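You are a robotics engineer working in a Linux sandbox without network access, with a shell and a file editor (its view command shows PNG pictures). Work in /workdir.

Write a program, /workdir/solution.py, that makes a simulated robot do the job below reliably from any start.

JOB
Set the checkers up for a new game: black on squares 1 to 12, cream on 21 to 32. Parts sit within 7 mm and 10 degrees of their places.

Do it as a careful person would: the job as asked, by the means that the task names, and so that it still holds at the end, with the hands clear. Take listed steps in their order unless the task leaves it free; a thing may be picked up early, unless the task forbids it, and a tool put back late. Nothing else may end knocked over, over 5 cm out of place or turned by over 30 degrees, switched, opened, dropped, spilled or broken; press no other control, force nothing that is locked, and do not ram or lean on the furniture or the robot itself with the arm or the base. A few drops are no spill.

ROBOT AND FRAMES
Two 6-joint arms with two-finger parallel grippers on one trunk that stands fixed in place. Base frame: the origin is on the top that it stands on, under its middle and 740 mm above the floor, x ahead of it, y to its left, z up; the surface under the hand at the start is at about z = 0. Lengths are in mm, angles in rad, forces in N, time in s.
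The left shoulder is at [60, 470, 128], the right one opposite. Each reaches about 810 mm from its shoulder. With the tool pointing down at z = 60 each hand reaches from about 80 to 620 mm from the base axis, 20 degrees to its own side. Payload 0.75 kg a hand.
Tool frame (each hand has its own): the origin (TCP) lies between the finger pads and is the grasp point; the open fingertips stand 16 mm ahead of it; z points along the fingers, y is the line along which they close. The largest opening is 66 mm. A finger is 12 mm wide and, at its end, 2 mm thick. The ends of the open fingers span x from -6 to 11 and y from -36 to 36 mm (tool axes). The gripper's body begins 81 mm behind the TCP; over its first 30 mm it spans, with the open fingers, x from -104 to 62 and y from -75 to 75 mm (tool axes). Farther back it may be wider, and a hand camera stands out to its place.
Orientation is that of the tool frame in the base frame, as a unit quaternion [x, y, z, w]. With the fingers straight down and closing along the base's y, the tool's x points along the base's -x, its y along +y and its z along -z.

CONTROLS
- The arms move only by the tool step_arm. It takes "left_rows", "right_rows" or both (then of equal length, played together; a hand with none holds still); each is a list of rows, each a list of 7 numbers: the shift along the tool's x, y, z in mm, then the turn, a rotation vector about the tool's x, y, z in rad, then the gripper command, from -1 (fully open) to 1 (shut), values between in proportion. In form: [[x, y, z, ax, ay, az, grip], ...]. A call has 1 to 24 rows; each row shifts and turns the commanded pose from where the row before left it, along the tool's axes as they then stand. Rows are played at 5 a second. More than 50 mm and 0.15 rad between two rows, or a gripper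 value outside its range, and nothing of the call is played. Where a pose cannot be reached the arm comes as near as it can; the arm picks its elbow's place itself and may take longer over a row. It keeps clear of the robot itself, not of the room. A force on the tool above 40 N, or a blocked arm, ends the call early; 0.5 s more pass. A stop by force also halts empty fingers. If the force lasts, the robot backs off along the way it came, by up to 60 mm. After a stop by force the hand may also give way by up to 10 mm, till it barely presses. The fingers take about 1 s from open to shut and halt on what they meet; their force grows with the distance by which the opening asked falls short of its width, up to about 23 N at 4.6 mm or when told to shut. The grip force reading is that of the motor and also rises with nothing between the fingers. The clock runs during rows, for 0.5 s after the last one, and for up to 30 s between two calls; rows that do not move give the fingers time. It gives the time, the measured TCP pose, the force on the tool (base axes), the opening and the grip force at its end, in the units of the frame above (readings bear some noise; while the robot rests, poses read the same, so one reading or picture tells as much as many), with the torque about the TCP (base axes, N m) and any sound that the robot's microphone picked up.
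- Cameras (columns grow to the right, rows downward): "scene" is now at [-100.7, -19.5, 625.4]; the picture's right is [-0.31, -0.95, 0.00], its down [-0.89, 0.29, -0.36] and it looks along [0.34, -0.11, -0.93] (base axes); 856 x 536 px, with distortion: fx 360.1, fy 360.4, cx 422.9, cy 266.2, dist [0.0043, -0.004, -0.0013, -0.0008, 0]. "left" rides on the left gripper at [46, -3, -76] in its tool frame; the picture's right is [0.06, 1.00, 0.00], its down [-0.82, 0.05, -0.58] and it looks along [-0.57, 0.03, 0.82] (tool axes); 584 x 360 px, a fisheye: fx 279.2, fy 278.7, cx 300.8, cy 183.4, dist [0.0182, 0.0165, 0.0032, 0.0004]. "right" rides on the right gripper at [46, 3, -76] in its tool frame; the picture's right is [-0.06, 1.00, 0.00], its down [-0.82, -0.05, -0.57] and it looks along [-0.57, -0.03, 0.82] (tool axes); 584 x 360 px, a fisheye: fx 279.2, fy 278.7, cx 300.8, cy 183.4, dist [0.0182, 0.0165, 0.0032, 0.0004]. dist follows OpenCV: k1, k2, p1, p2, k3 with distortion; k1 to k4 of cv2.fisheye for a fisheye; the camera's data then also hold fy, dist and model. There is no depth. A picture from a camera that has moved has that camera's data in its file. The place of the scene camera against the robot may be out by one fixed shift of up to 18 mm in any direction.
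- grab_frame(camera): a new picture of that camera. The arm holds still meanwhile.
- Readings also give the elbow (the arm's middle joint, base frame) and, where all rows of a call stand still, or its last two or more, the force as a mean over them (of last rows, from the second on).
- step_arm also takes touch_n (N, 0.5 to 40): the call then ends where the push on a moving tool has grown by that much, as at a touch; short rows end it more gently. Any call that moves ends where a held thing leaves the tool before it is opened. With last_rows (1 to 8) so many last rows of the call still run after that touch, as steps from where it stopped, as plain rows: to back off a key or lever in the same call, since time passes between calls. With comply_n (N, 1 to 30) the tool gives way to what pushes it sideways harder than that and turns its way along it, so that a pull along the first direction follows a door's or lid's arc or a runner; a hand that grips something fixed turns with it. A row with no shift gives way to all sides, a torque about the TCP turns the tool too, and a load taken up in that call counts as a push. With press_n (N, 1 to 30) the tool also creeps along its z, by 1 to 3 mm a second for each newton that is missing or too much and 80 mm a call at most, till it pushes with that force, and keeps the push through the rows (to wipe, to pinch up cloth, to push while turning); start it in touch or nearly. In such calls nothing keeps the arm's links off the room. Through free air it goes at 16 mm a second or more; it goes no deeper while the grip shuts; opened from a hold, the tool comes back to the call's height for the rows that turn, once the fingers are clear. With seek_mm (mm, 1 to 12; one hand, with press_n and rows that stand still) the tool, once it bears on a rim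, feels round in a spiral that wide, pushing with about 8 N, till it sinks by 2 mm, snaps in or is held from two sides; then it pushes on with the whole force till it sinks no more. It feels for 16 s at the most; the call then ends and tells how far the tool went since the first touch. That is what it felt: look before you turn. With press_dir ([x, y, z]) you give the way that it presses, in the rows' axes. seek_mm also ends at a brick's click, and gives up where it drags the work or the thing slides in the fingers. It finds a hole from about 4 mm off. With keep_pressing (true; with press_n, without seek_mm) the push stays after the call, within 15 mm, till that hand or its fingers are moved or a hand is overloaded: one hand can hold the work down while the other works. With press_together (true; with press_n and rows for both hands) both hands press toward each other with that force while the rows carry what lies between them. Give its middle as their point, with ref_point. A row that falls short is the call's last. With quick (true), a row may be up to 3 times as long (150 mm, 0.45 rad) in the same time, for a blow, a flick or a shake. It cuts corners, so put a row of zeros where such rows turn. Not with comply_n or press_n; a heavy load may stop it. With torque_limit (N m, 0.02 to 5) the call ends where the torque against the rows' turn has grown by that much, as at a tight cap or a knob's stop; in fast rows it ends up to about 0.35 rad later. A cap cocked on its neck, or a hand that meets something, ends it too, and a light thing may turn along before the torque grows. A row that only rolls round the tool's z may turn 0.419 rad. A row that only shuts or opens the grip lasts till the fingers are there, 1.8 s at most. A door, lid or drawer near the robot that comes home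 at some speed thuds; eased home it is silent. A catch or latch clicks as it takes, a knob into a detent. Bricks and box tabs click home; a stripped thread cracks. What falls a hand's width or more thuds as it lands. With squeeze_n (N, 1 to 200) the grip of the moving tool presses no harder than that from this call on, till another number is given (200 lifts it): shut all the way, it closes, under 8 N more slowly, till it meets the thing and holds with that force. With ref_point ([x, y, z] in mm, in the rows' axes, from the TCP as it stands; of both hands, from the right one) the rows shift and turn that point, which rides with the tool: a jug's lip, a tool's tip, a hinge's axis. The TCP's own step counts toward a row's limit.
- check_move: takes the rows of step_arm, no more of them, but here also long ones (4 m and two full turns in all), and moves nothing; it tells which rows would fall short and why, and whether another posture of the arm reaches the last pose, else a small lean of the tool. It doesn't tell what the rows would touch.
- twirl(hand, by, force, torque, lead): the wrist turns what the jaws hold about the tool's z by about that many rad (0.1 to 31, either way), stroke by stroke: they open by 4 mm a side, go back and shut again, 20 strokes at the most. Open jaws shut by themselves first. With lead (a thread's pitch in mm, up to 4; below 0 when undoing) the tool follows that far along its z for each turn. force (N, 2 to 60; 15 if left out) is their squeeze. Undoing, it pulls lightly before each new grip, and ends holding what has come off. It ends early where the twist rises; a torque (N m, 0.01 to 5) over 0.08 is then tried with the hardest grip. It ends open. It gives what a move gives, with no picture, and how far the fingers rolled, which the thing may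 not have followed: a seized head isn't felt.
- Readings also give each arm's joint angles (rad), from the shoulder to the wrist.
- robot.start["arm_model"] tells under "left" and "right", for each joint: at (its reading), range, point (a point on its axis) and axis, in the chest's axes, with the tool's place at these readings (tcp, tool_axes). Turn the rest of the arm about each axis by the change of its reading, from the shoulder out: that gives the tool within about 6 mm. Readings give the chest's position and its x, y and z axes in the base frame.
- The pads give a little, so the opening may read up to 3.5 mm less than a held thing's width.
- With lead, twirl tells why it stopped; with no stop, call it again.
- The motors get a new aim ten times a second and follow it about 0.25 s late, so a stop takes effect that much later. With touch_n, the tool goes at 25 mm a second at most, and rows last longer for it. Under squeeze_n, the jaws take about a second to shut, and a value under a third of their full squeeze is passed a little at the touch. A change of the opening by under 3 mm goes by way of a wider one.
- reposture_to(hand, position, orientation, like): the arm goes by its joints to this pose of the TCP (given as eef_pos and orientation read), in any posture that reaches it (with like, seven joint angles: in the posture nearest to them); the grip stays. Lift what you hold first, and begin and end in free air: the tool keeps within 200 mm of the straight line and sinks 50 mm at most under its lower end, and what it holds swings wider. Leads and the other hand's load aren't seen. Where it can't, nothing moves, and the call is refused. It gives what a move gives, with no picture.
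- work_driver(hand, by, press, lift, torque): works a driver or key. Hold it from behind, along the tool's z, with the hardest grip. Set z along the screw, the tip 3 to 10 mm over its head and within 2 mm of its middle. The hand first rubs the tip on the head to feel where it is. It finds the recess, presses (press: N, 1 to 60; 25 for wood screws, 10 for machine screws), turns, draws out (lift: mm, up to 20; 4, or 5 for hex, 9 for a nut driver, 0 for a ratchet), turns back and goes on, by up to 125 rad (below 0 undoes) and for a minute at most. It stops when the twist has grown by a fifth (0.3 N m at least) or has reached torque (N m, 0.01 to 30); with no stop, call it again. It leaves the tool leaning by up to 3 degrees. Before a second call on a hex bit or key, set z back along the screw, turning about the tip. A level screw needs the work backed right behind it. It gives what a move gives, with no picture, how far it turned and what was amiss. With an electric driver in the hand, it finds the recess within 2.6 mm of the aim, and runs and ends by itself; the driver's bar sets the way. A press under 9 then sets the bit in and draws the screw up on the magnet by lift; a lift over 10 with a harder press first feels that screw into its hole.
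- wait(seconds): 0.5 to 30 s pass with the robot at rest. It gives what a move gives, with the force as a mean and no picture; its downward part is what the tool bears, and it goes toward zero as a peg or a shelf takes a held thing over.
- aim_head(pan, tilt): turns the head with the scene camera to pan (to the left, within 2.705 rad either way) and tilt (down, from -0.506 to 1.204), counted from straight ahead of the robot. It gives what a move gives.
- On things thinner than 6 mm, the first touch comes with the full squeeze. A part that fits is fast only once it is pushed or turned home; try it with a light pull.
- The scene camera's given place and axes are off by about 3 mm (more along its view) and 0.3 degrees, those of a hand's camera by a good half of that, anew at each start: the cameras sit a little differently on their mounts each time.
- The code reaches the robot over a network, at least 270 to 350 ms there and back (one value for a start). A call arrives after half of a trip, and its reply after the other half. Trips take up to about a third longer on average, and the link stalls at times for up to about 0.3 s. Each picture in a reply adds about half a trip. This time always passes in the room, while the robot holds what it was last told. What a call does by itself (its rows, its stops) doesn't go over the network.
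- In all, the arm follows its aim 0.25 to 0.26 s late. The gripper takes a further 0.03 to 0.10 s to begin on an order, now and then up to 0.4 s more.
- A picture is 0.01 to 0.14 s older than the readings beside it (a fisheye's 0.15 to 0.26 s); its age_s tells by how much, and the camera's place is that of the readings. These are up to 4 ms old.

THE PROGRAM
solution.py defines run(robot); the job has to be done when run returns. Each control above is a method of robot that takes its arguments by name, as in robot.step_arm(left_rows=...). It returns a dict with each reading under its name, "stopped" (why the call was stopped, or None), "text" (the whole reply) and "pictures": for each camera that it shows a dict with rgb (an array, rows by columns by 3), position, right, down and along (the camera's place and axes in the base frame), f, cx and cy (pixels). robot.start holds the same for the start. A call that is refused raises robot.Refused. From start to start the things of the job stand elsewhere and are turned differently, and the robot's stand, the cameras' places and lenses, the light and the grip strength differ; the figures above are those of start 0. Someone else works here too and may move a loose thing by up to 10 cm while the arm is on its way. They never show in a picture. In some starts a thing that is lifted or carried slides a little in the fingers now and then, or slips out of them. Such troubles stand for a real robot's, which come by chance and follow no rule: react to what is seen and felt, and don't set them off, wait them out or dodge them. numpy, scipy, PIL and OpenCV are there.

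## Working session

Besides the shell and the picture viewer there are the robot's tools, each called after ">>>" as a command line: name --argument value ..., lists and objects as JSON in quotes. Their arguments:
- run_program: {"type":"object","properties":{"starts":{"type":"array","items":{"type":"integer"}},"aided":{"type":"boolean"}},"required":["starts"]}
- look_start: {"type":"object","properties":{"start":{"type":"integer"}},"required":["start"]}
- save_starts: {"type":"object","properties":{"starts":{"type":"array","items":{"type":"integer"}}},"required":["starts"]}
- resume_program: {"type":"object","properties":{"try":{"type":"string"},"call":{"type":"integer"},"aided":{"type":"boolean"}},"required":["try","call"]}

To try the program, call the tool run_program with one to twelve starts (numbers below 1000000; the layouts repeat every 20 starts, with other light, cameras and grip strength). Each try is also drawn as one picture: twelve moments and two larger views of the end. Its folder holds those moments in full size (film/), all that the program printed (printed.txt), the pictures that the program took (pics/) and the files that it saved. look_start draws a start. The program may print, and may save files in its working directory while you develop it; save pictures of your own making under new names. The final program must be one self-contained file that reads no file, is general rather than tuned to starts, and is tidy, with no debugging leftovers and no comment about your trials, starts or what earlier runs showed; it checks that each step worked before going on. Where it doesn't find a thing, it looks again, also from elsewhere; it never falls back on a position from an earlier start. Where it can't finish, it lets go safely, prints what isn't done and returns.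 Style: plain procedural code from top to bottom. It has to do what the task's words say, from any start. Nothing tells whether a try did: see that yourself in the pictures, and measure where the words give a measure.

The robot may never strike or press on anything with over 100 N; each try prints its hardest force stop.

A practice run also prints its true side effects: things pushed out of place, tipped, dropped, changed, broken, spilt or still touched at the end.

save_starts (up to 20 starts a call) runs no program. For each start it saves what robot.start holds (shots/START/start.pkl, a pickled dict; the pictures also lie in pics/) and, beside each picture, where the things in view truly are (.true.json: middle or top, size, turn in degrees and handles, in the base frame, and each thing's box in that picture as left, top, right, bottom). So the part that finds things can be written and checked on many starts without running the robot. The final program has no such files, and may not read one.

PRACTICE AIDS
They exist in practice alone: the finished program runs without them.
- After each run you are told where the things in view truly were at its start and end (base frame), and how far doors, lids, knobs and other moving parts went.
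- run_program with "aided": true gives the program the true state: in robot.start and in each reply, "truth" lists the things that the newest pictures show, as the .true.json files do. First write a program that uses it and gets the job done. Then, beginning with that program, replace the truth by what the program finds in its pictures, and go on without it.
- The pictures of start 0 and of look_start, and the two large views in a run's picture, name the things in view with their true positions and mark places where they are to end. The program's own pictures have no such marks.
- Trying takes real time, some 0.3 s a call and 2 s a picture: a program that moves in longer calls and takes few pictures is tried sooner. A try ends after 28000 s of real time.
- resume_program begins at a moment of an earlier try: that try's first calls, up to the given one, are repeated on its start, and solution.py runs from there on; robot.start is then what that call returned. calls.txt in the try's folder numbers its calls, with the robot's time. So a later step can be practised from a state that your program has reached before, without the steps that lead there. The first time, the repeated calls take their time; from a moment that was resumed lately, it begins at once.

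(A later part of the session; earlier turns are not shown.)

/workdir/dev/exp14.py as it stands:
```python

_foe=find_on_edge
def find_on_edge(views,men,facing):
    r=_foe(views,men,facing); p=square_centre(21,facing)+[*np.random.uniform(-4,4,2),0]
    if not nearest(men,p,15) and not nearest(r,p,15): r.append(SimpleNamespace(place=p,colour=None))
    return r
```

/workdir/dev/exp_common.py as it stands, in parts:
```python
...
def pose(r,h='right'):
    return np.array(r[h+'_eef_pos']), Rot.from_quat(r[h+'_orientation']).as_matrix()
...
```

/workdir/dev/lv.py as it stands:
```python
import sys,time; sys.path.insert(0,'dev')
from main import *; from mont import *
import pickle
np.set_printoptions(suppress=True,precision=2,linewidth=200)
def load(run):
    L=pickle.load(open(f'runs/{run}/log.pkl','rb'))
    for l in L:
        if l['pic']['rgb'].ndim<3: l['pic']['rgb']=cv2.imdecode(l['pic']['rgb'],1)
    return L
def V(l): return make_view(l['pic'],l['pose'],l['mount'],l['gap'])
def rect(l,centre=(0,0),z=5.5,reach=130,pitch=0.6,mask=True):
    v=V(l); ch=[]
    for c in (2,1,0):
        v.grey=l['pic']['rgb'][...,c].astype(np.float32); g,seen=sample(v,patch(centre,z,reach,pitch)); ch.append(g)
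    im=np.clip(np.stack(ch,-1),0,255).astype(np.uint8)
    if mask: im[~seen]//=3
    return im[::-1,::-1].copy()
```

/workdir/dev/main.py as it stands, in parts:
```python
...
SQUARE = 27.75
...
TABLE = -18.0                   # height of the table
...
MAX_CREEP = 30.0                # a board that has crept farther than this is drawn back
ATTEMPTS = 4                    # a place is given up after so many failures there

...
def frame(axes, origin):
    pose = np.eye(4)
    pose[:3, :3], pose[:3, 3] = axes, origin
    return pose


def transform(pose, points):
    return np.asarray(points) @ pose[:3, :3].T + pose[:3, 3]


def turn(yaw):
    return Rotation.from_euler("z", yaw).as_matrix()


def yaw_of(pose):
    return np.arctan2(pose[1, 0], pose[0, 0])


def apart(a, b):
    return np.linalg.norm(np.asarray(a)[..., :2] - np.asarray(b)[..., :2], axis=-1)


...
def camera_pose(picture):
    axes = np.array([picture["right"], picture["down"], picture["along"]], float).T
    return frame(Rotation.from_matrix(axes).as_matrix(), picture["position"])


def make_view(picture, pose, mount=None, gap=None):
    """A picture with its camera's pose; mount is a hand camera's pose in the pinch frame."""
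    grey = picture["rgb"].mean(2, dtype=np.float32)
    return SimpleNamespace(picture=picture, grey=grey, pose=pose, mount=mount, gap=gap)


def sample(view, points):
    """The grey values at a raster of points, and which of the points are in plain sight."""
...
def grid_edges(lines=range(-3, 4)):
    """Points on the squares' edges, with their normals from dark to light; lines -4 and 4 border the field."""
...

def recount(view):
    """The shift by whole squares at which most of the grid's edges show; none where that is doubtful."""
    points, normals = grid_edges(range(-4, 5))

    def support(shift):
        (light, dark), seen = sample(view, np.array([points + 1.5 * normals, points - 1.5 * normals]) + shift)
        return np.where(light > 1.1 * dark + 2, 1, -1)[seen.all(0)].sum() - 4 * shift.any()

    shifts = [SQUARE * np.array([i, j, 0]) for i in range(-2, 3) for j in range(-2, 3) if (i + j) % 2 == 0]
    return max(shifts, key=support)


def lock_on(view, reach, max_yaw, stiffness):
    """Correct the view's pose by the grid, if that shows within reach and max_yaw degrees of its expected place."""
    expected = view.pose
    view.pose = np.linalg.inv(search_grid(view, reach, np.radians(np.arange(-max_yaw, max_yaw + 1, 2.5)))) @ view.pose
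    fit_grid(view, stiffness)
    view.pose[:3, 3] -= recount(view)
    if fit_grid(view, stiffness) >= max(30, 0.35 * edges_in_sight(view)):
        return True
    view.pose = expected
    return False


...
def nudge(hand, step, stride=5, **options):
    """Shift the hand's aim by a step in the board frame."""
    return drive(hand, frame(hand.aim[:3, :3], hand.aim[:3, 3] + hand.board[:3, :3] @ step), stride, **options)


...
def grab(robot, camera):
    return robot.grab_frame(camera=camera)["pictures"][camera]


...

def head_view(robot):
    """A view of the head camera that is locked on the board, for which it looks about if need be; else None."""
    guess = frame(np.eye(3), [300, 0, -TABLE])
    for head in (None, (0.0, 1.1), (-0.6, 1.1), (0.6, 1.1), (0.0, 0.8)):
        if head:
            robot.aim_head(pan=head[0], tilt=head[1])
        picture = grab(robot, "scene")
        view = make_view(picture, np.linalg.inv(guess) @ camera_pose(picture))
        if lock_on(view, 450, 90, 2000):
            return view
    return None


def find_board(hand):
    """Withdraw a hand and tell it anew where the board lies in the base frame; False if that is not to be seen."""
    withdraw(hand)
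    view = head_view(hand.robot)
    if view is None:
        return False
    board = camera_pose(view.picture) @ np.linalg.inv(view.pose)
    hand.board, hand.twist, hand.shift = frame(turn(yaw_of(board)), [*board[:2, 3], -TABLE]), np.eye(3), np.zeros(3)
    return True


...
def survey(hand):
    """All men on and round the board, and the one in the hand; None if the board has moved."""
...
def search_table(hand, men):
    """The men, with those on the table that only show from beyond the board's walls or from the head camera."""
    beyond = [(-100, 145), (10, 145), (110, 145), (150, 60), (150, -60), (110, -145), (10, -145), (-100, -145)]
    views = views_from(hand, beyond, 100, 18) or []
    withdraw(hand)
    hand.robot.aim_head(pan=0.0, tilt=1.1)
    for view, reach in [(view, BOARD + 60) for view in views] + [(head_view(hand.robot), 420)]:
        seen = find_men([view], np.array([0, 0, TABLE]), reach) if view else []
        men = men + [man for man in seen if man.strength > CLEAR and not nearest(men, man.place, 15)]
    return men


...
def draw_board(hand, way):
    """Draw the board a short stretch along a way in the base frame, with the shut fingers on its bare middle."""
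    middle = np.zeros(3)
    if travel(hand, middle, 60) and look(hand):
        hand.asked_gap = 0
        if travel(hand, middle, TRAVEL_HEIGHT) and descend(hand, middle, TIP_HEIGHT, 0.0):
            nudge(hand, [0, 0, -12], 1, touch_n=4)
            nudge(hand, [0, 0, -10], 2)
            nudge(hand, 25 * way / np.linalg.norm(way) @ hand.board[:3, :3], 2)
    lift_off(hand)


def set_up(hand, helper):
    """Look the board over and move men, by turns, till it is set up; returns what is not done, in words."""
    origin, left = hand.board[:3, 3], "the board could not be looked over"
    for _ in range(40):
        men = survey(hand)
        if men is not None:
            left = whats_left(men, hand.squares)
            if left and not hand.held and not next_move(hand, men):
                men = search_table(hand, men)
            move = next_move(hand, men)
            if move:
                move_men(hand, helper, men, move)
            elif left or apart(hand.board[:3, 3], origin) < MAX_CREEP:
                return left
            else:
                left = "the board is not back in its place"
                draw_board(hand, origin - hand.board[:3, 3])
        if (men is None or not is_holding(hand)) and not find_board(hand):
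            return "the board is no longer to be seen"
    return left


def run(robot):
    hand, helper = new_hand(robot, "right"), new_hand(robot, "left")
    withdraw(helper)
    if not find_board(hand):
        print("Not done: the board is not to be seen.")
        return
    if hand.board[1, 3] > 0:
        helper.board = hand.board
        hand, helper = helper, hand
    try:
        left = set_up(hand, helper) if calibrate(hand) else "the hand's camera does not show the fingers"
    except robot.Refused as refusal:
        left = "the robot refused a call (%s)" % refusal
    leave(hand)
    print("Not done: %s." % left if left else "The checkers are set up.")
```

View /workdir/pics/a.png

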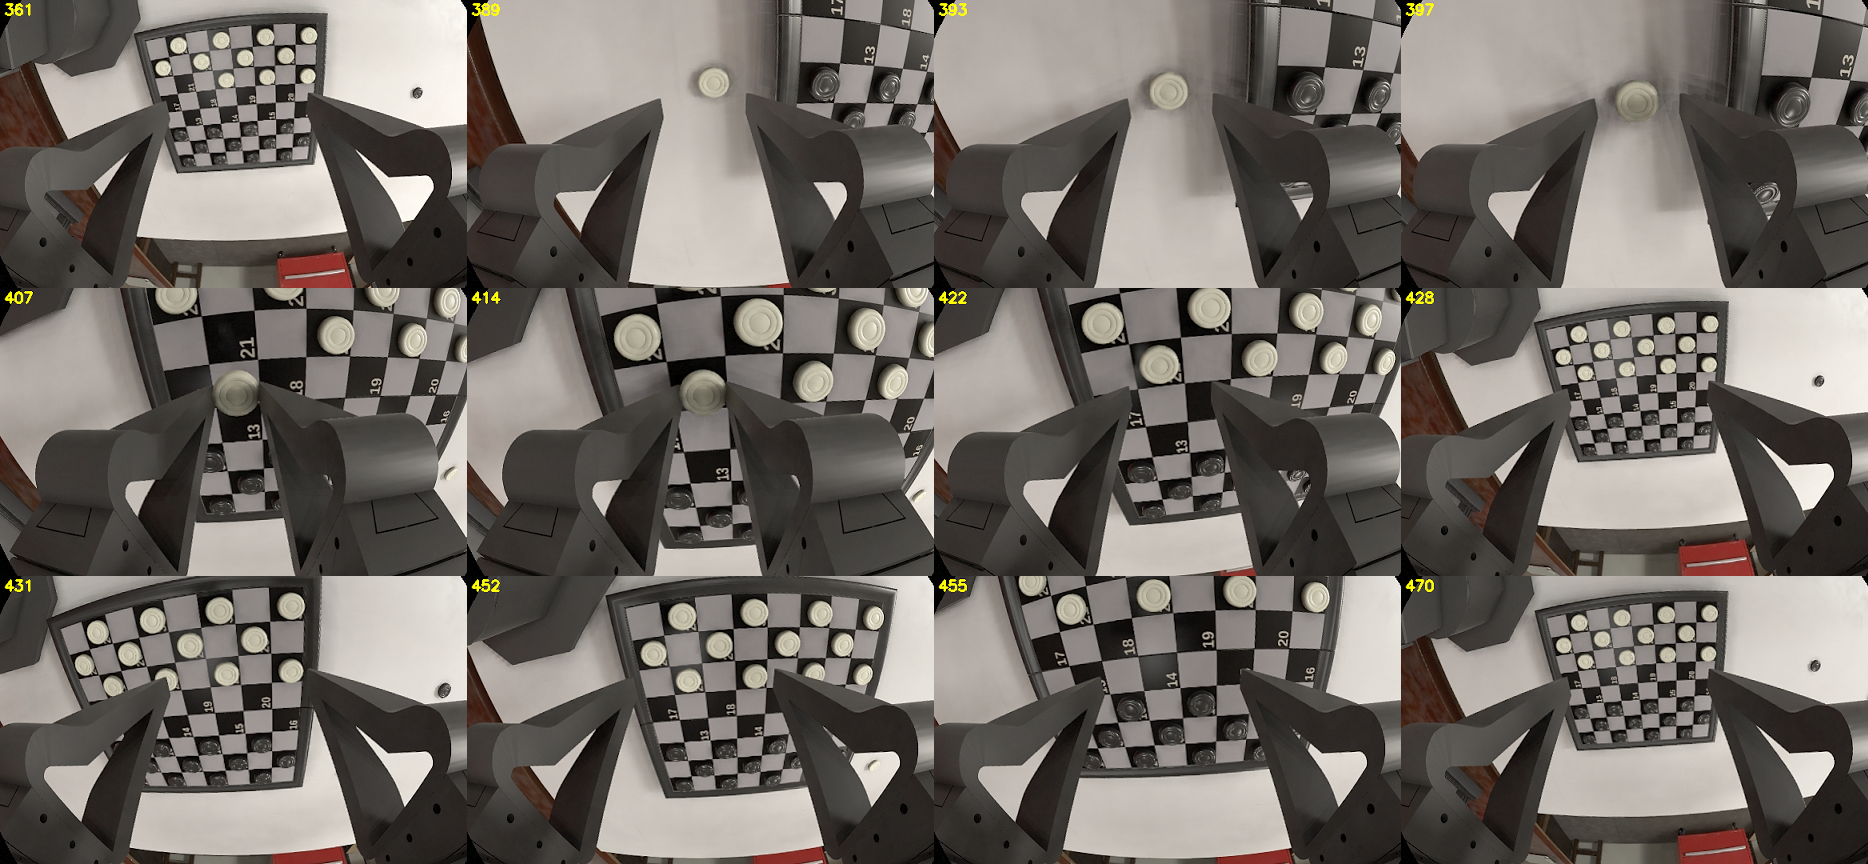

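```bash
cd /workdir && cp dev/main.py dev/main_v6.py && python - <<'E'
s=open('dev/main.py').read()
def rep(a,b):
    global s
    assert s.count(a)==1,(a,s.count(a))
    s=s.replace(a,b)
rep('''def recount(view):
    """The shift by whole squares at which most of the grid's edges show; none where that is doubtful."""
    points, normals = grid_edges(range(-4, 5))

    def support(shift):
        (light, dark), seen = sample(view, np.array([points + 1.5 * normals, points - 1.5 * normals]) + shift)
        return np.where(light > 1.1 * dark + 2, 1, -1)[seen.all(0)].sum() - 4 * shift.any()

    shifts = [SQUARE * np.array([i, j, 0]) for i in range(-2, 3) for j in range(-2, 3) if (i + j) % 2 == 0]
    return max(shifts, key=support)
''','''def recount(view, may_turn):
    """The pose, off by whole squares, at which most of the grid's edges show; no change where that is doubtful.

    An odd number of squares swaps dark and light, and a quarter turn swaps them back.
    """
    points, normals = grid_edges(range(-4, 5))

    def support(pose):
        (light, dark), seen = sample(view, transform(pose, [points + 1.5 * normals, points - 1.5 * normals]))
        return np.where(light > 1.1 * dark + 2, 1, -1)[seen.all(0)].sum() - 4 * pose[:3, 3].any()

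    steps = [(i, j) for i in range(-2, 3) for j in range(-2, 3) if may_turn or (i + j) % 2 == 0]
    return max((frame(turn((i + j) % 2 * np.pi / 2), [i * SQUARE, j * SQUARE, 0]) for i, j in steps), key=support)
''')
rep('''    """Correct the view's pose by the grid, if that shows within reach and max_yaw degrees of its expected place."""
''','''    """Correct the view's pose by the grid, if that shows within reach and max_yaw degrees of its expected place.

    With a max_yaw of 45 the board may lie turned any way.
    """
''')
rep('''    view.pose[:3, 3] -= recount(view)
''','''    view.pose = np.linalg.inv(recount(view, max_yaw >= 45)) @ view.pose
''')
rep('''def head_view(robot):
    """A view of the head camera that is locked on the board, for which it looks about if need be; else None."""
    guess = frame(np.eye(3), [300, 0, -TABLE])
    for head in (None, (0.0, 1.1), (-0.6, 1.1), (0.6, 1.1), (0.0, 0.8)):
        if head:
            robot.aim_head(pan=head[0], tilt=head[1])
        picture = grab(robot, "scene")
        view = make_view(picture, np.linalg.inv(guess) @ camera_pose(picture))
        if lock_on(view, 450, 90, 2000):
''','''def head_view(hand):
    """A view of the head camera that is locked on the board, for which it looks about if need be; else None."""
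    ahead = frame(np.eye(3) if hand.board is None else hand.board[:3, :3], [300, 0, -TABLE])
    for head in (None, (0.0, 1.1), (-0.6, 1.1), (0.6, 1.1), (0.0, 0.8)):
        if head:
            hand.robot.aim_head(pan=head[0], tilt=head[1])
        picture = grab(hand.robot, "scene")
        view = make_view(picture, np.linalg.inv(ahead) @ camera_pose(picture))
        if lock_on(view, 450, 45, 2000):
''')
rep("view = head_view(hand.robot)","view = head_view(hand)")
rep("(head_view(hand.robot), 420)","(head_view(hand), 420)")
rep('''    if hand.board[1, 3] > 0:
        helper.board = hand.board
        hand, helper = helper, hand
''','''    helper.board = hand.board
    if hand.board[1, 3] > 0:
        hand, helper = helper, hand
''')
rep('''    for _ in range(40):
        men = survey(hand)
        if men is not None:
''','''    for count in range(40):
        men = survey(hand)
        if men is None:
            hand.robot.aim_head(pan=0.3 * (count % 3 - 1), tilt=1.1)
        else:
''')
open('dev/main.py','w').write(s)
E
cat > dev/t45.py <<'E'
exec(open('dev/lv.py').read())
import json,glob,os
def loadpic(f):
    p=json.load(open(f[:-4]+'.json')); p['rgb']=cv2.imread(f)[...,::-1].copy(); return p
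R=sorted(pickle.load(open('dev/head0.pkl','rb'))+pickle.load(open('dev/head1.pkl','rb')),key=lambda r:r[0])
part=int(sys.argv[1]); rng=np.random.default_rng(part); bad=0; n=0
for r in R[part::2]:
    p=loadpic(r[0]); true=r[2] if r[4]==(0,0) else np.array([245.6,-171.1,5])
    for yaw in (0,rng.uniform(-180,180)):
        v=make_view(p,np.linalg.inv(frame(turn(np.radians(yaw)),[300,0,-TABLE]))@camera_pose(p))
        ok=lock_on(v,450,45,2000); b=camera_pose(p)@np.linalg.inv(v.pose); y=np.degrees(yaw_of(b)); n+=1
        if not ok or apart(b[:3,3],true)>3 or abs((y+90)%180-90)>10 or (yaw==0 and abs(y)>10): print(r[0],yaw,ok,b[:3,3],y,true); bad+=1
print(n,'bad',bad)
E
(timeout 560 python dev/t45.py 0 & timeout 560 python dev/t45.py 1; wait); grep -l "draw_board" runs/*/trace.txt; grep -l press_n dev/*.py
```

```text
372 bad 0
372 bad 0
runs/033_start102/trace.txt
runs/033_start112/trace.txt
runs/033_start115/trace.txt
runs/034_start138/trace.txt
runs/035_start123/trace.txt
runs/035_start136/trace.txt
runs/036_start3/trace.txt
runs/042_start56/trace.txt
runs/043_start3/trace.txt
dev/exp13.py
dev/exp9.py
```

```bash
cd /workdir && for f in $(grep -l "draw_board" runs/*/trace.txt); do echo == $f; sed -n '/> draw_board/,/< draw_board/p' $f | grep -E "drive|stopped" | tail -6 | head -5 | cut -c1-190; grep -A3 "< draw_board" $f | head -0; done; cat dev/exp13.py | head -60
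```

```text
== runs/033_start102/trace.txt
450   !! stopped: stopped in row 6 (right hand): the force on the tool changed by as much as was asked; the commanded pose now lies on the row's line, as far along as the tool got
450   drive [  0.   0. -12.] -> at [0.7 1.1 0.5] tip 0.4 lag [0. 0. 0.] tilt [0.2 0.1] gap 0.0 push 0.5 STOPPED
451   drive [  0.   0. -10.] -> at [2.8 4.  0.3] tip 0.3 lag [2.1 2.8 9.9] tilt [0.8 0.9] gap 0.0 push 18.8 
452   drive [-24.8   2.9   0. ] -> at [-8.4  5.9  0.7] tip 0.5 lag [15.6  1.8 10.3] tilt [1.6 1.6] gap 0.0 push 13.2 
453   drive [ 3.4  5.1 20.2] -> at [-19.5   9.2   6.1] tip 5.9 lag [ 1.1 -0.  -4.5] tilt [1.9 2.1] gap 0.0 push -1.9 
== runs/033_start112/trace.txt
400   !! stopped: stopped in row 7 (right hand): the force on the tool changed by as much as was asked; the commanded pose now lies on the row's line, as far along as the tool got
400   drive [  0.   0. -12.] -> at [-0.4 -0.5 -0.3] tip -0.3 lag [0. 0. 0.] tilt [0.1 0.1] gap 0.0 push 0.5 STOPPED
401   drive [  0.   0. -10.] -> at [-0.  -0.1 -0.4] tip -0.4 lag [0.4 0.4 9.9] tilt [0.2 0.3] gap 0.0 push 28.2 
402   drive [-23.8  -7.6   0. ] -> at [-12.1  -3.   -0.4] tip -0.6 lag [12.2  5.2  9.8] tilt [1.4 1.3] gap 0.0 push 15.6 
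403   drive [ 4.1  6.6 20.3] -> at [-19.8  -2.5   7.1] tip 6.9 lag [ 0.3 -1.  -2.9] tilt [1.7 2.7] gap 0.0 push -2.5 
== runs/033_start115/trace.txt
476   !! stopped: stopped in row 5 (right hand): the force on the tool changed by as much as was asked; the commanded pose now lies on the row's line, as far along as the tool got
476   drive [  0.   0. -12.] -> at [-1.3 -1.4  0.5] tip 0.5 lag [0. 0. 0.] tilt [-0.  -0.3] gap 0.3 push -0.7 STOPPED
477   drive [  0.   0. -10.] -> at [-0.2  0.4  0.2] tip 0.2 lag [1.1 1.8 9.7] tilt [0.2 0.1] gap 0.3 push 22.1 
478   drive [-17.7 -17.6   0. ] -> at [ -9.5 -10.5   0.5] tip 0.3 lag [9.5 8.5 9.9] tilt [1.2 1.6] gap 0.3 push 13.4 
479   drive [ 3.5  5.9 20.2] -> at [-13.8 -13.4   7.4] tip 7.3 lag [ 1.7 -0.3 -3.3] tilt [1.6 2.3] gap 0.3 push -3.2 
== runs/034_start138/trace.txt
473   !! stopped: stopped in row 6 (right hand): the force on the tool changed by as much as was asked; the commanded pose now lies on the row's line, as far along as the tool got
473   drive [  0.   0. -12.] -> at [-0.6 -1.1  0.3] tip 0.2 lag [0. 0. 0.] tilt [0.3 0.1] gap 0.1 push 1.1 STOPPED
474   drive [  0.   0. -10.] -> at [0.6 0.8 0.1] tip 0.0 lag [1.2 1.9 9.8] tilt [0.4 0.8] gap 0.7 push 25.7 
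475   drive [ 8.  23.7  0. ] -> at [10.2 22.1  0.1] tip 0.0 lag [ 2.7 -0.5  9.8] tilt [0.4 0.9] gap 0.6 push 22.7 
476   drive [ 3.6  5.4 20.2] -> at [10.4 26.2  5.6] tip 5.4 lag [-0.7 -1.8 -4.9] tilt [1.5 1.8] gap 0.1 push -2.9 
== runs/035_start123/trace.txt
489   !! stopped: stopped in row 6 (right hand): the force on the tool changed by as much as was asked; the commanded pose now lies on the row's line, as far along as the tool got
489   drive [  0.   0. -12.] -> at [ 0.9 -0.8  0.4] tip 0.4 lag [0. 0. 0.] tilt [ 0.  -0.2] gap 0.3 push 2.4 STOPPED
490   drive [  0.   0. -10.] -> at [1.7 0.9 0.4] tip 0.3 lag [ 0.8  1.7 10. ] tilt [0.4 0.2] gap 0.4 push 17.9 
491   drive [-21.3  13.1   0. ] -> at [-6.5  7.9  0.3] tip 0.3 lag [13.8 -4.6  9.9] tilt [1.  0.3] gap 0.9 push 14.2 
492   drive [ 2.6  5.2 20.2] -> at [-17.5  15.9   5.8] tip 5.6 lag [ 0.  -2.1 -4.8] tilt [1.  1.4] gap 0.6 push -3.0 
== runs/035_start136/trace.txt
509   !! stopped: stopped in row 6 (right hand): the force on the tool changed by as much as was asked; the commanded pose now lies on the row's line, as far along as the tool got
509   drive [  0.   0. -12.] -> at [ 0.2 -0.2  0.1] tip 0.1 lag [0. 0. 0.] tilt [0.  0.1] gap 0.1 push 0.3 STOPPED
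510   drive [  0.   0. -10.] -> at [0.9 0.7 0.1] tip 0.1 lag [ 0.7  0.9 10. ] tilt [0.2 0.3] gap 0.1 push 15.9 
511   drive [11.3 22.3  0. ] -> at [14.6 19.  -0.2] tip -0.2 lag [ 3.1 -3.1  9.7] tilt [0.3 0.4] gap 0.1 push 11.8 
512   drive [ 3.3  3.4 20.1] -> at [14.2 22.1  2. ] tip 1.9 lag [-0.6 -3.4 -8.3] tilt [0.7 0.8] gap 0.1 push -2.5 
== runs/036_start3/trace.txt
737   !! stopped: stopped in row 7 (right hand): the force on the tool changed by as much as was asked; the commanded pose now lies on the row's line, as far along as the tool got
737   drive [  0.   0. -12.] -> at [-1.2 -0.3  0.4] tip 0.4 lag [0. 0. 0.] tilt [0.3 1. ] gap 1.0 push 3.5 STOPPED
738   drive [  0.   0. -10.] -> at [-0.1  0.7  0.1] tip 0.0 lag [1.1 1.  9.7] tilt [0.7 1.4] gap 0.0 push 24.2 
739   drive [ 0.2 25.   0. ] -> at [ 5.9 19.   0.2] tip 0.1 lag [ 6.6 -5.6  9.8] tilt [1.  1.4] gap 0.0 push 22.0 
740   drive [ 3.6  5.4 20.2] -> at [ 2.7 25.4  4.9] tip 4.7 lag [-0.3 -4.7 -5.8] tilt [1.7 2.4] gap 0.0 push -2.1 
== runs/042_start56/trace.txt
801   !! stopped: stopped in row 6 (right hand): the force on the tool changed by as much as was asked; the commanded pose now lies on the row's line, as far along as the tool got
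801   drive [  0.   0. -12.] -> at [-0.   0.   0.2] tip 0.2 lag [0. 0. 0.] tilt [-0.   0.6] gap 0.2 push 1.8 STOPPED
802   drive [  0.   0. -10.] -> at [ 0.  -0.   0.1] tip 0.1 lag [ 0.  -0.   9.9] tilt [0.1 0.8] gap 0.2 push 8.3 
803   drive [-19.1 -16.1   0. ] -> at [-14.6 -12.6   0.2] tip 0.1 lag [5.7 2.2 9.9] tilt [0.8 1.5] gap 0.2 push 9.6 
804   drive [ 3.6  3.7 20.1] -> at [-18.3 -14.5   6.7] tip 6.6 lag [-1.3 -3.7 -3.7] tilt [1.1 1.7] gap 0.2 push -1.6 
== runs/043_start3/trace.txt
714   !! stopped: stopped in row 4 (right hand): the force on the tool changed by as much as was asked; the commanded pose now lies on the row's line, as far along as the tool got
714   drive [  0.   0. -12.] -> at [0.4 1.2 0.2] tip 0.2 lag [0. 0. 0.] tilt [-0.  -0.4] gap 0.0 push 1.9 STOPPED
715   drive [  0.   0. -10.] -> at [ 1.4  2.5 -0. ] tip -0.1 lag [1.  1.4 9.8] tilt [0.6 0.3] gap 0.0 push 24.2 
716   drive [11.  22.5  0. ] -> at [11.7 20.5 -0. ] tip -0.1 lag [-0.4 -2.7  9.8] tilt [0.5 0.1] gap 0.0 push 20.2 
717   drive [ 3.3  5.4 20.2] -> at [13.1 23.   4.9] tip 4.8 lag [-2.5 -5.4 -5.5] tilt [1.1 1. ] gap 0.0 push -3.3 

def stroke(hand,way,mode):
    middle=np.zeros(3)
    hand.asked_gap=FULL_GAP
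    if not (travel(hand,middle,60) and look(hand,60)): return False
    hand.asked_gap=0
    if not (travel(hand,middle,TRAVEL_HEIGHT) and descend(hand,middle,3,0.0)): return False
    nudge(hand,[0,0,-12],1,touch_n=4)
    if mode[0]=='p': nudge(hand,way,2,press_n=mode[1])
    else:
        nudge(hand,[0,0,-mode[1]],2); nudge(hand,way,2)
    f=hand.push
    lift_off(hand); lag=(hand.read-hand.aim)[:3,3]
    return f,lag
def set_up(hand,helper):
    for mode in (('p',8),('p',12),('r',8),('r',14)):
        for d in ([0,-25,0],[0,25,0],[25,0,0],[-25,0,0]):
            b0=hand.board
            r=stroke(hand,np.array(d)@hand.board[:3,:3],mode)
            withdraw(hand); find_board(hand)
            print(mode,d,'moved',(hand.board-b0)[:2,3],'turn %.1f'%np.degrees((yaw_of(hand.board)-yaw_of(b0)+np.pi/2)%np.pi-np.pi/2),r)
    return 'experiment'
def set_up(hand,helper,first=set_up,real=_set_up):
    real(hand,helper); leave(hand); find_board(hand)
    return first(hand,helper)
```

```bash
cd /workdir && for f in dev/kick.py dev/push.py dev/exp6.py dev/exp7.py dev/exp8.py dev/exp9.py dev/exp10.py dev/exp11.py dev/exp12.py dev/exp14.py; do echo "#### $f"; cat $f | cut -c1-200; done | head -230
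```

```text
#### dev/kick.py
import sys,glob,re
import numpy as np
np.set_printoptions(suppress=True,precision=1,linewidth=200)
vec=lambda s:np.array([float(x) for x in s.split()])
R=[]
for d in sorted(sum([glob.glob('runs/'+a+'*') for a in sys.argv[1:]],[])):
    T=open(d+'/trace.txt').read().split('\n'); st=None; prev=None; yaw=0; man=None; col=''
    for t in T:
        m=re.search(r'choose_yaw.*= (-?[\d.]+)',t)
        if m: yaw=float(m.group(1))
        m=re.search(r'> pick_up +(\w)',t)
        if m: col=m.group(1)
        m=re.search(r'> descend +\[([^\]]*)\]',t)
        if m: man=vec(m.group(1))
        m=re.search(r'drive \[([^\]]*)\] -> at \[([^\]]*)\] tip (-?[\d.]+) lag \[([^\]]*)\] tilt \[([^\]]*)\] gap ([\d.]+)',t)
        if m:
            cur=(vec(m.group(2)),float(m.group(3)),vec(m.group(5)),float(m.group(6)))
            if prev and not vec(m.group(1)).any() and prev[3]>30 and 15<cur[3]<23 and cur[1]>-3: st=(prev,cur,man,yaw,col)
            prev=cur
        m=re.search(r'dshift \[([^\]]*)\]',t)
        if m and st:
            p,c,mn,y,cl=st; st=None
            Rm=np.array([[np.cos(y),np.sin(y)],[-np.sin(y),np.cos(y)]])
            k=Rm@vec(m.group(1))[:2]; off=Rm@(mn-p[0])[:2]; mv=Rm@(c[0]-p[0])[:2]
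            if d.endswith('start44') and abs(k[1]+21.1)<0.2: k[1]=34.4
            R.append([*k,*off,*mv,c[0][2],*(Rm@c[2]),c[3],y,cl=='c',*mn[:2]])
R=np.array(R); names='kx ky offx offy mvx mvy z tiltx tilty gap yaw cream X Y'.split()
print(len(R),'rms',np.sqrt((R[:,:2]**2).mean(0)),'mean',R[:,:2].mean(0))
for i,n in enumerate(names[2:],2):
    print('%6s sd %.2f  r(kx) %+.2f r(ky) %+.2f r(|k|) %+.2f r(|v|,|k|) %+.2f'%(n,R[:,i].std(),*[np.corrcoef(R[:,i],np.clip(v,-12,12))[0,1] for v in (R[:,0],R[:,1],np.hypot(R[:,0],R[:,1]))],np.corrcoe
o=np.argsort(R[:,3]); print(np.round(R[o][:,[3,1]].T,1))
#### dev/push.py
import sys,re,glob,numpy as np
np.set_printoptions(suppress=True,precision=1,linewidth=200)
for f in sorted(sum([glob.glob('runs/'+a+'*/trace.txt') for a in sys.argv[1:]],[])):
    Z=[]
    for t in open(f):
        m=re.search(r'drive \[([^\]]*)\].*tip (-?[\d.]+) lag \[([^\]]*)\].*gap ([\d.]+) push (-?[\d.]+)',t)
        if m:
            d=[float(x) for x in m.group(1).split()]; l=[float(x) for x in m.group(3).split()]
            Z.append(d+l+[float(m.group(i)) for i in (2,4,5)])
    Z=np.array(Z); s=(Z[:,2]<0)&(np.hypot(Z[:,0],Z[:,1])<6)&(np.hypot(Z[:,3],Z[:,4])<12)
    hi=s&(Z[:,6]>6); lo=s&(Z[:,6]<=6)
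    print(f[5:-10],'free push',np.percentile(Z[hi,8],[0,50,100]),'lag',np.percentile(Z[hi,5],[0,50,100]),'low push',np.sort(Z[lo,8])[-6:],'lag',np.sort(Z[lo,5])[-3:])
#### dev/exp6.py

def run(robot):
    np.set_printoptions(suppress=True,precision=1,linewidth=200)
    hands=[new_hand(robot,s) for s in ('left','right')]
    for h in hands: withdraw(h); h.board=frame(np.eye(3),[0,0,0])
    for h in hands:
        travel(h,[250,200 if h.side=='left' else -100,0],120)
        for p in ((95,-60),(75,-50),(15,-90),(105,-65),(110,-20),(120,45),(70,115),(140,-105),(220,145)):
            ok=[int(y) for y in range(-180,181,30) if within_reach(h,aim_for(h,[*p,2],np.radians(y)))]
            print(h.side,p,ok)
        withdraw(h)
    h=hands[1]; travel(h,[300,50,0],120)
    for y in (100,110,120,130,170):
        g=aim_for(h,[300,y,100],0.0); rows=with_grip(h,rows_to(h,g,30)+[np.zeros(6)])
        c=robot.check_move(right_rows=rows); r=robot.step_arm(right_rows=rows); h.aim=g
        print(y,'lag',(tool_pose(r,'right')-g)[:3,3],r['stopped'],'|',(c if isinstance(c,str) else c['text'])[:150],'|',[l for l in r['text'].split('\n') if ':' not in l[:24] or 'short' in l or 'reach
    print(list(r.keys()))
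    g=aim_for(h,[300,-100,100],0.0); drive(h,g); print('back lag',(h.read-h.aim)[:3,3])
    T=g@frame(np.eye(3),-PINCH)
    r=robot.reposture_to(hand='right',position=T[:3,3].tolist(),orientation=Rotation.from_matrix(T[:3,:3]).as_quat().tolist())
    print('reposture',(tool_pose(r,'right')-g)[:3,3],r['time'])
    drive(h,aim_for(h,[300,-150,100],0.0)); print('lag',(h.read-h.aim)[:3,3])
    withdraw(h)
#### dev/exp7.py

_set_up=set_up
def set_up(hand,helper):
    # clear two men of each colour off the game by pretending they are lost: every table man gets used
    men=survey(hand)
    men+=search_table(hand,men)
    say('TABLE',fa([m for m in men if on_table(m.place)]))
    free=[17,18,5,12,9]
    for man in [m for m in men if on_table(m.place)]:
        men2=survey(hand); men2+=[m for m in [man] if not nearest(men2,m.place,25)]
        man=nearest([m for m in men2 if on_table(m.place)],man.place,25)
        say('TRY',fm(man),in_range(hand,man.place))
        if not in_range(hand,man.place):
            if not fetch(helper,hand,man,men2): continue
            men2=survey(hand); man=nearest([m for m in men2 if on_table(m.place)],man.place,25)
        r=pick_up(hand,man,men2) and put_down(hand,square_centre(free.pop(0),hand.facing),men2)
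        print(fm(man),r)
        if hand.held: leave(hand)
    return ''
#### dev/exp8.py

PITCH=[0.0]
def hand_axes(hand,yaw):
    return turn(yaw - yaw_of(hand.board)) @ DOWN @ Rotation.from_euler('y',PITCH[0]).as_matrix()
def grip_rows(hand,gaps,**o):
    r=hand.robot.step_arm(**{hand.side+'_rows':[[0,0,0,0,0,0,1-2*float(g)/FULL_GAP] for g in gaps]},**o)
    hand.asked_gap=gaps[-1]; hand.read,hand.gap=tool_pose(r,hand.side),r[hand.side+'_finger_gap']
    if r['stopped']: hand.aim=hand.read
CONDS=['base','high','low','slow','pitch','xoff','press','soft','yoff']
def set_up(hand,helper):
    men=survey(hand); RES={c:[] for c in CONDS}
    man=nearest(men,square_centre(19,hand.facing),10)
    hand.asked_gap=WORK_GAP
    for rep in range(6):
      for c in CONDS:
        PITCH[0]=0.26 if c=='pitch' else 0
        rise(hand,26); drive(hand,aim_for(hand,[*man.place[:2],22],0.0)); v=look(hand,45)
        m=v and nearest([m for m in find_men([v],man.place) if m.colour=='cream'],man.place,20)
        if not m:
            men=survey(hand); man=nearest([m for m in men if m.colour=='cream'],square_centre(19,hand.facing),30); hand.asked_gap=WORK_GAP; continue
        man.place=m.place
        home=square_centre(19,hand.facing); sx,sy=np.sign((home-man.place)[:2])
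        p=man.place+{'xoff':[4*sx,0,0],'yoff':[0,3.5*sy,0]}.get(c,[0,0.5*sy,0])
        descend(hand,p,{'high':4.3,'low':1.0,'press':1.0}.get(c,2.8),0.0)
        if c=='press': nudge(hand,[0,0,-8],1,touch_n=4)
        else: swing_up(hand,3)
        look(hand); s=hand.shift.copy(); tip=tip_height(hand); off=man.place-true_pose(hand)[:3,3]
        if c=='slow': set_gap(hand,27); grip_rows(hand,list(np.linspace(26,15,23))+[0])
        elif c=='soft': set_gap(hand,25); hand.asked_gap=0; drive(hand,hand.aim,squeeze_n=3)
        else: set_gap(hand,0)
        g=hand.gap; v=look(hand,45); d=hand.shift-s
        RES[c].append('%.1f:%.0f,%.0f'%(tip,*d[:2])+('' if v and 15<g<23 else '?'))
        say('TRIAL',c,RES[c][-1],off)
        man.place=true_pose(hand)[:3,3]*[1,1,0]
        hand.asked_gap=WORK_GAP; drive(hand,hand.aim,squeeze_n=200)
        if c=='press': swing_up(hand,10)
    PITCH[0]=0
    for c in CONDS: print('%6s'%c,'  '.join(RES[c]))
    return 'experiment'
#### dev/exp9.py

def set_up(hand,helper):
    men=survey(hand); say(fa(men))
    free=[p for p in patch((0,0),0,60,4).reshape(-1,3) if all(apart(m.place,p)>32 for m in men)]
    p=min(free,key=lambda p:np.hypot(*p[:2])); print(p)
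    for press,d in ((4,[0,20,0]),(8,[0,-20,0]),(14,[0,20,0]),(8,[20,0,0]),(8,[-20,0,0]),(20,[0,-20,0])):
        hand.asked_gap=10
        travel(hand,p,25); look(hand,45); descend(hand,p,3,0.0); look(hand); s=hand.shift.copy(); r0=hand.read[:3,3].copy()
        nudge(hand,[0,0,-8],1,touch_n=3)
        nudge(hand,d,2,press_n=press); f=hand.push
        mv=hand.read[:3,3]-r0
        hand.aim=hand.read if False else hand.aim
        look(hand,45)
        print(press,d,'hand moved',mv,'board moved',s-hand.shift,'push',f,'tip %.1f'%tip_height(hand),'lag',(hand.read-hand.aim)[:3,3])
        swing_up(hand,20); lift_off(hand)
    # drag by a gripped man
    man=nearest(men,square_centre(19,hand.facing),10)
    for d in ([0,-10,0],[0,10,0]):
        hand.asked_gap=WORK_GAP
        travel(hand,man.place,25); look(hand,45); sight_man(hand,man,men); descend(hand,man.place,2.5,0.0); set_gap(hand,0); look(hand,45); s=hand.shift.copy(); r0=hand.read[:3,3].copy()
        nudge(hand,d,2); mv=hand.read[:3,3]-r0; look(hand,45)
        print('man',d,'hand moved',mv,'board moved',s-hand.shift,'push',hand.push)
        man.place=true_pose(hand)[:3,3]*[1,1,0]; set_gap(hand,WORK_GAP); lift_off(hand)
    return 'experiment'
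#### dev/exp10.py

PITCH=[0.0]
def hand_axes(hand,yaw):
    return turn(yaw - yaw_of(hand.board)) @ DOWN @ Rotation.from_euler('y',PITCH[0]).as_matrix()
def grip_rows(hand,gaps,**o):
    r=hand.robot.step_arm(**{hand.side+'_rows':[[0,0,0,0,0,0,1-2*float(g)/FULL_GAP] for g in gaps]},**o)
    hand.asked_gap=gaps[-1]; hand.read,hand.gap=tool_pose(r,hand.side),r[hand.side+'_finger_gap']
    if r['stopped']: hand.aim=hand.read
CONDS=['p10','p10n','p18n','soft','softp']
def set_up(hand,helper):
    men=survey(hand); RES={c:[] for c in CONDS}
    man=nearest(men,square_centre(19,hand.facing),10)
    hand.asked_gap=WORK_GAP
    for rep in range(11):
      for c in CONDS:
        PITCH[0]=0.26 if c=='pitch' else 0
        rise(hand,26); drive(hand,aim_for(hand,[*man.place[:2],22],0.0)); v=look(hand,45)
        m=v and nearest([m for m in find_men([v],man.place) if m.colour=='cream'],man.place,20)
        if not m:
            men=survey(hand); man=nearest([m for m in men if m.colour=='cream'],square_centre(19,hand.facing),30); hand.asked_gap=WORK_GAP; continue
        man.place=m.place
        home=square_centre(19,hand.facing); sx,sy=np.sign((home-man.place)[:2])
        p=man.place+{'xoff':[4*sx,0,0],'yoff':[0,3.5*sy,0]}.get(c,[0,0.5*sy,0])
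        descend(hand,p,2.8,0.0)
        if c!='p10': set_gap(hand,27)
        if c=='soft': swing_up(hand,3)
        else: nudge(hand,[0,0,-24],1,touch_n={'p18n':16}.get(c,9))
        pu=hand.push
        look(hand); s=hand.shift.copy(); tip=tip_height(hand); off=man.place-true_pose(hand)[:3,3]
        if c=='slow': set_gap(hand,27); grip_rows(hand,list(np.linspace(26,15,23))+[0])
        elif c[:4]=='soft': hand.asked_gap=0; drive(hand,hand.aim,squeeze_n=3)
        else: set_gap(hand,0)
        g=hand.gap; v=look(hand,45); d=hand.shift-s
        RES[c].append('%.0fN:%.0f,%.0f'%(pu,*d[:2])+('' if v and 15<g<23 else '?'))
        say('TRIAL',c,RES[c][-1],off)
        man.place=true_pose(hand)[:3,3]*[1,1,0]
        if c!='soft': swing_up(hand,8)
        hand.asked_gap=WORK_GAP; drive(hand,hand.aim,squeeze_n=200)
        swing_up(hand,15)
    PITCH[0]=0
    for c in CONDS: print('%6s'%c,'  '.join(RES[c]))
    return 'experiment'
#### dev/exp11.py

PITCH=[0.0]
def hand_axes(hand,yaw):
    return turn(yaw - yaw_of(hand.board)) @ DOWN @ Rotation.from_euler('y',PITCH[0]).as_matrix()
def grip_rows(hand,gaps,**o):
    r=hand.robot.step_arm(**{hand.side+'_rows':[[0,0,0,0,0,0,1-2*float(g)/FULL_GAP] for g in gaps]},**o)
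    hand.asked_gap=gaps[-1]; hand.read,hand.gap=tool_pose(r,hand.side),r[hand.side+'_finger_gap']
    if r['stopped']: hand.aim=hand.read
CONDS=['38/3','27/3','38/1.5','27/1.5','27/6']
def set_up(hand,helper):
    men=survey(hand); RES={c:[] for c in CONDS}
    man=nearest(men,square_centre(19,hand.facing),10)
    hand.asked_gap=WORK_GAP
    for rep in range(12):
      for c in CONDS:
        PITCH[0]=0.26 if c=='pitch' else 0
        rise(hand,26); drive(hand,aim_for(hand,[*man.place[:2],22],0.0)); v=look(hand,45)
        m=v and nearest([m for m in find_men([v],man.place) if m.colour=='cream'],man.place,20)
        if not m:
            men=survey(hand); man=nearest([m for m in men if m.colour=='cream'],square_centre(19,hand.facing),30); hand.asked_gap=WORK_GAP; continue
        man.place=m.place
        home=square_centre(19,hand.facing); sx,sy=np.sign((home-man.place)[:2])
        p=man.place+{'xoff':[4*sx,0,0],'yoff':[0,3.5*sy,0]}.get(c,[0,0.5*sy,0])
        descend(hand,p,{'high':4.3,'low':1.0,'press':1.0}.get(c,2.8),0.0)
        if c=='press': nudge(hand,[0,0,-8],1,touch_n=4)
        else: swing_up(hand,3)
        look(hand); s=hand.shift.copy(); tip=tip_height(hand); off=man.place-true_pose(hand)[:3,3]
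        w,sq=map(float,c.split('/'))
        if w<38: set_gap(hand,w)
        hand.asked_gap=0; drive(hand,hand.aim,squeeze_n=sq)
        g=hand.gap; v=look(hand,45); d=hand.shift-s
        RES[c].append('%.0f,%.0f'%(*d[:2],)+('' if v and 15<g<23 else '?'))
```

```bash
cd /workdir && ls runs | awk -F_ '{print $1}' | uniq -c | tr '\n' ' '; for r in 017 018 019 020 021 022 023 024 025 026 027 028 029 030; do for d in $(ls -d runs/${r}_* | head -1); do echo "== $d"; head -c 700 $d/printed.txt; done; done
```

```text
      1 002       1 003       2 004       1 005       1 006       8 007       2 008       2 009       1 010       1 011       1 012       1 013       1 014       6 015       1 016       2 017       1 018       4 019       1 020       5 021       6 022       2 023       1 024       2 025       2 026       8 027       3 028       5 029       6 030      10 031       2 032       3 033      12 034       2 035       4 036      10 037       3 038       4 039       3 040      10 041       6 042       2 043      10 044 == runs/017_start10
The checkers are set up.
calls 185 surveys 2 picks 8 fails 6 cpu 29
== runs/018_start8
The checkers are set up.
calls 334 surveys 5 picks 10 fails 3 cpu 66
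== runs/019_start10
The checkers are set up.
calls 532 surveys 8 picks 12 fails 1 cpu 103
== runs/020_start3
left (95, -60) [-180, -150, -120, -90, -60, -30, 0, 30, 60, 90]
left (75, -50) [-180, -60, -30, 0]
left (15, -90) []
left (105, -65) [-180, -150, -120, -90, -60, -30, 0, 30, 60, 90]
left (110, -20) [-150, -120, -90, -60, -30, 0, 30, 60, 90]
left (120, 45) [-180, -150, -120, -90, -60, -30, 0, 30, 60, 90]
left (70, 115) [-180, -150, -120, -90, -60, -30, 0, 30, 60]
left (140, -105) [-180, -150, -120, -90, -60, -30, 0, 30, 60, 90]
left (220, 145) [-180, -150, -120, -90, -60, -30, 0, 30, 60, 90]
right (95, -60) [-90, -60, -30, 0, 30, 60, 90, 120, 180]
right (75, -50) [-60, -30, 0, 120]
right (15, -90) [-60]
right (105, -65) [-90, -60, -30, 0, 30, 60, 90, 120, 180]
right (110, -20) [-90, -60, -30,== runs/021_start0
c(-81.3,189.1,-18|0.65,0.62) False
b(-15.4,-96.3,0|0.61,0.30) True
c(119.3,-139.4,-18|0.29,0.18) False
The checkers are set up.
calls 238 surveys 5 picks 4 fails 2 cpu 64
== runs/022_start41
The checkers are set up.
calls 366 surveys 3 picks 9 fails 0 cpu 52
== runs/023_start3
  base 2.1:0,6  2.0:-0,-2  1.7:-1,6  4.2:-0,20  3.0:-0,-0  2.7:0,2
  high 2.1:-1,0  4.6:-0,3  3.3:1,6  3.5:0,2  4.1:-1,-14  4.3:1,-0
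   low 0.6:-3,-16  0.6:-1,3  0.6:-1,-6  2.2:-0,6  0.3:-0,-1  2.2:0,4
  slow 2.9:8,21  3.0:2,-1  3.1:1,2  2.6:-0,0  3.2:2,5  1.8:2,-1
 pitch 2.0:-0,4  1.3:-2,4  2.2:0,4  2.7:-0,-5  2.4:1,-0  2.7:-1,-6
  xoff 2.6:1,5  2.8:0,5  2.8:0,3  3.0:-1,-1  1.9:-1,-2  2.5:-0,-9
 press 0.2:-0,-3  0.1:4,4  0.1:1,-7  2.2:1,5  0.2:-0,-2  0.1:-1,-3
  soft 2.6:0,-3  2.7:2,3  2.5:0,2  1.7:9,7?  3.0:0,1  2.6:-1,0
  yoff 2.4:1,10  2.3:-0,10  1.4:1,10  2.7:1,2  3.0:1,8  2.2:-1,-2
Not done: experiment.
calls 704 surveys 1 picks 0 fails 0 cpu 61
== runs/024_start44
[-16 -32   0]
4 [0, 20, 0] hand moved [ 0.4 15.1 -2.4] board moved [ 0.9  4.  -0.3] push 3.4 tip 0.1 lag [ 0.8 -4.9 -0.6]
8 [0, -20, 0] hand moved [-1.9 -9.8 -2.5] board moved [-0.3 -4.3  0.4] push 10.4 tip 0.0 lag [-1.1 10.4  0.1]
14 [0, 20, 0] hand moved [ 3.5 15.3 -3.4] board moved [ 4.3 13.2 -0.4] push 15.6 tip 0.0 lag [ 4.1 -3.4 -0.6]
8 [20, 0, 0] hand moved [12.8  1.4 -2.5] board moved [10.9  1.4 -0.3] push 9.9 tip 0.0 lag [-6.8  1.4 -0.4]
8 [-20, 0, 0] hand moved [-10.5   1.3  -2.9] board moved [-9.   1.8 -0.1] push 10.6 tip 0.0 lag [10.   1.6 -0.2]
20 [0, -20, 0] hand moved [ 1.2  1.4 -1.4] board moved [0.2 0.9 0.1] push 22.2 tip 0.0 lag [ 0.3 20.3  0.4]
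man [0, -10, 0] hand moved [-== runs/025_start3
   p10 1N:0,2  -0N:6,-10  -0N:-2,-8  1N:-0,5  -0N:-2,-0  -2N:-1,1  -0N:4,0  0N:0,2  1N:1,4  -0N:3,3  1N:0,2
  p10n 1N:-0,-2  0N:0,7  1N:1,4  -1N:1,4  -1N:1,4  -0N:0,5  -0N:-0,1  2N:-0,-1  -0N:1,-6  2N:-1,4  0N:-0,-4
  p18n 3N:-0,6  2N:-0,-1  -2N:-4,2  -1N:-11,-14  -0N:1,4  -2N:2,1  -0N:1,-9  1N:-1,-1  0N:0,1  0N:1,5  -0N:-1,-2
  soft -1N:-0,3  -1N:0,1  -1N:-1,2  1N:-0,0  1N:-0,-1  0N:-0,4  -1N:-0,3  -0N:-0,-1  1N:-1,2  0N:-1,-5  0N:-1,0
 softp -0N:-1,-3  -1N:0,1  0N:0,1  -0N:0,-0  2N:-0,1  -0N:0,-1  -1N:0,1  -0N:0,-1  2N:1,2  0N:-1,-3  0N:1,3
Not done: experiment.
calls 833 surveys 1 picks 0 fails 0 cpu 64
== runs/026_start41
  38/3 0,1 -1,1 -1,0 0,1 0,1 1,1 0,-3 0,2 0,0 -1,4 1,1 -1,3
  27/3 -1,-1 0,1 -1,0 0,2 0,-2 -1,-1 -1,0 0,-2 0,2 -1,-2 -2,3 0,-1
38/1.5 -4,-4 0,0 2,6 10,-7 -1,0 2,1 0,1 -3,0 0,-1 -1,0 -1,0 -2,-3
27/1.5 0,-2 -1,-1 1,1 2,3 0,1 0,-3 0,-2 0,0 0,-1 0,-2 0,0 -3,1
  27/6 0,-1 0,5 1,4 0,-3 -1,0 0,0 -1,2 0,0 0,-1 0,1 0,0 0,1
Not done: experiment.
calls 780 surveys 1 picks 0 fails 0 cpu 62
== runs/027_start60
The checkers are set up.
calls 387 surveys 4 picks 10 fails 1 cpu 64
== runs/028_start69
(4, 4, 4, 2.6) 1.0:1/1  1.5:0/1  1.5:3/1  2.9:2/0  2.2:2/1  1.3:0/0
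(4, 4, 4, 3.8) 3.2:3/1  2.6:2/1  3.1:1/0  3.4:0/1  1.9:0/0  2.3:1/0
(4, 4, 200, 2.6) 1.1:5/1  2.9:3/0  2.3:3/1  2.2:0/1  3.9:1/1  2.0:2/1
(4, 4, 200, 3.8) 2.7:5/1  3.5:2/2  2.8:0/1  2.8:3/1  4.6:7/4  3.5:1/1
(4, 200, 200, 2.6) 0.6:0/0  1.7:4/1  3.1:1/0  0.9:3/1  1.4:1/1  1.8:0/1
(4, 200, 200, 3.8) 2.7:2/1  2.7:3/1  2.4:1/1  2.9:1/1  3.0:1/1  1.8:1/0
(7, 7, 7, 2.6) 1.4:1/1  2.0:3/1  0.6:12/0  0.9:2/0  2.5:9/1  3.9:2/0
(7, 7, 7, 3.8) 4.0:0/5  2.3:3/2  2.8:2/0  3.0:18/1  1.2:1/0  2.2:5/0
(12, 12, 12, 2.6) 1.6:4/1  2.6:5/0  1.9:2/0  1.6:1/0  2.8:6/0  2.8:1/0
(12, 12, 12, 3.8) 2.7:2/0  2.4:1/1  4.0:1/1  3.5:0/0  3.1:5/0  1.3:0/1
== runs/029_start0
c(-15.4,-97.4,0|0.65,0.51) True
b(-12.9,-40.7,0|0.62,0.36) True
c(67.3,-69.1,0|0.29,0.50) True
The checkers are set up.
calls 296 surveys 5 picks 4 fails 0 cpu 71
== runs/030_start10
The checkers are set up.
calls 555 surveys 8 picks 14 fails 3 cpu 110
```

```bash
cd /workdir && python - <<'E'
s=open('dev/main.py').read()
def rep(a,b):
    global s
    assert s.count(a)==1,(a,s.count(a))
    s=s.replace(a,b)
rep('''            nudge(hand, [0, 0, -10], 2)
''','''            for _ in range(6):
                if hand.push < DRAW_PUSH:
                    nudge(hand, [0, 0, -2], 2)
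''')
rep('''ATTEMPTS = 4 ''','''DRAW_PUSH = 8.0                 # in N; how hard the fingers bear on the board to draw it
ATTEMPTS = 4 ''')
open('dev/main.py','w').write(s)
E
cat dev/main.py dev/debug.py > solution.py; awk 'length>120' dev/main.py | wc -l
```

```text
0
```

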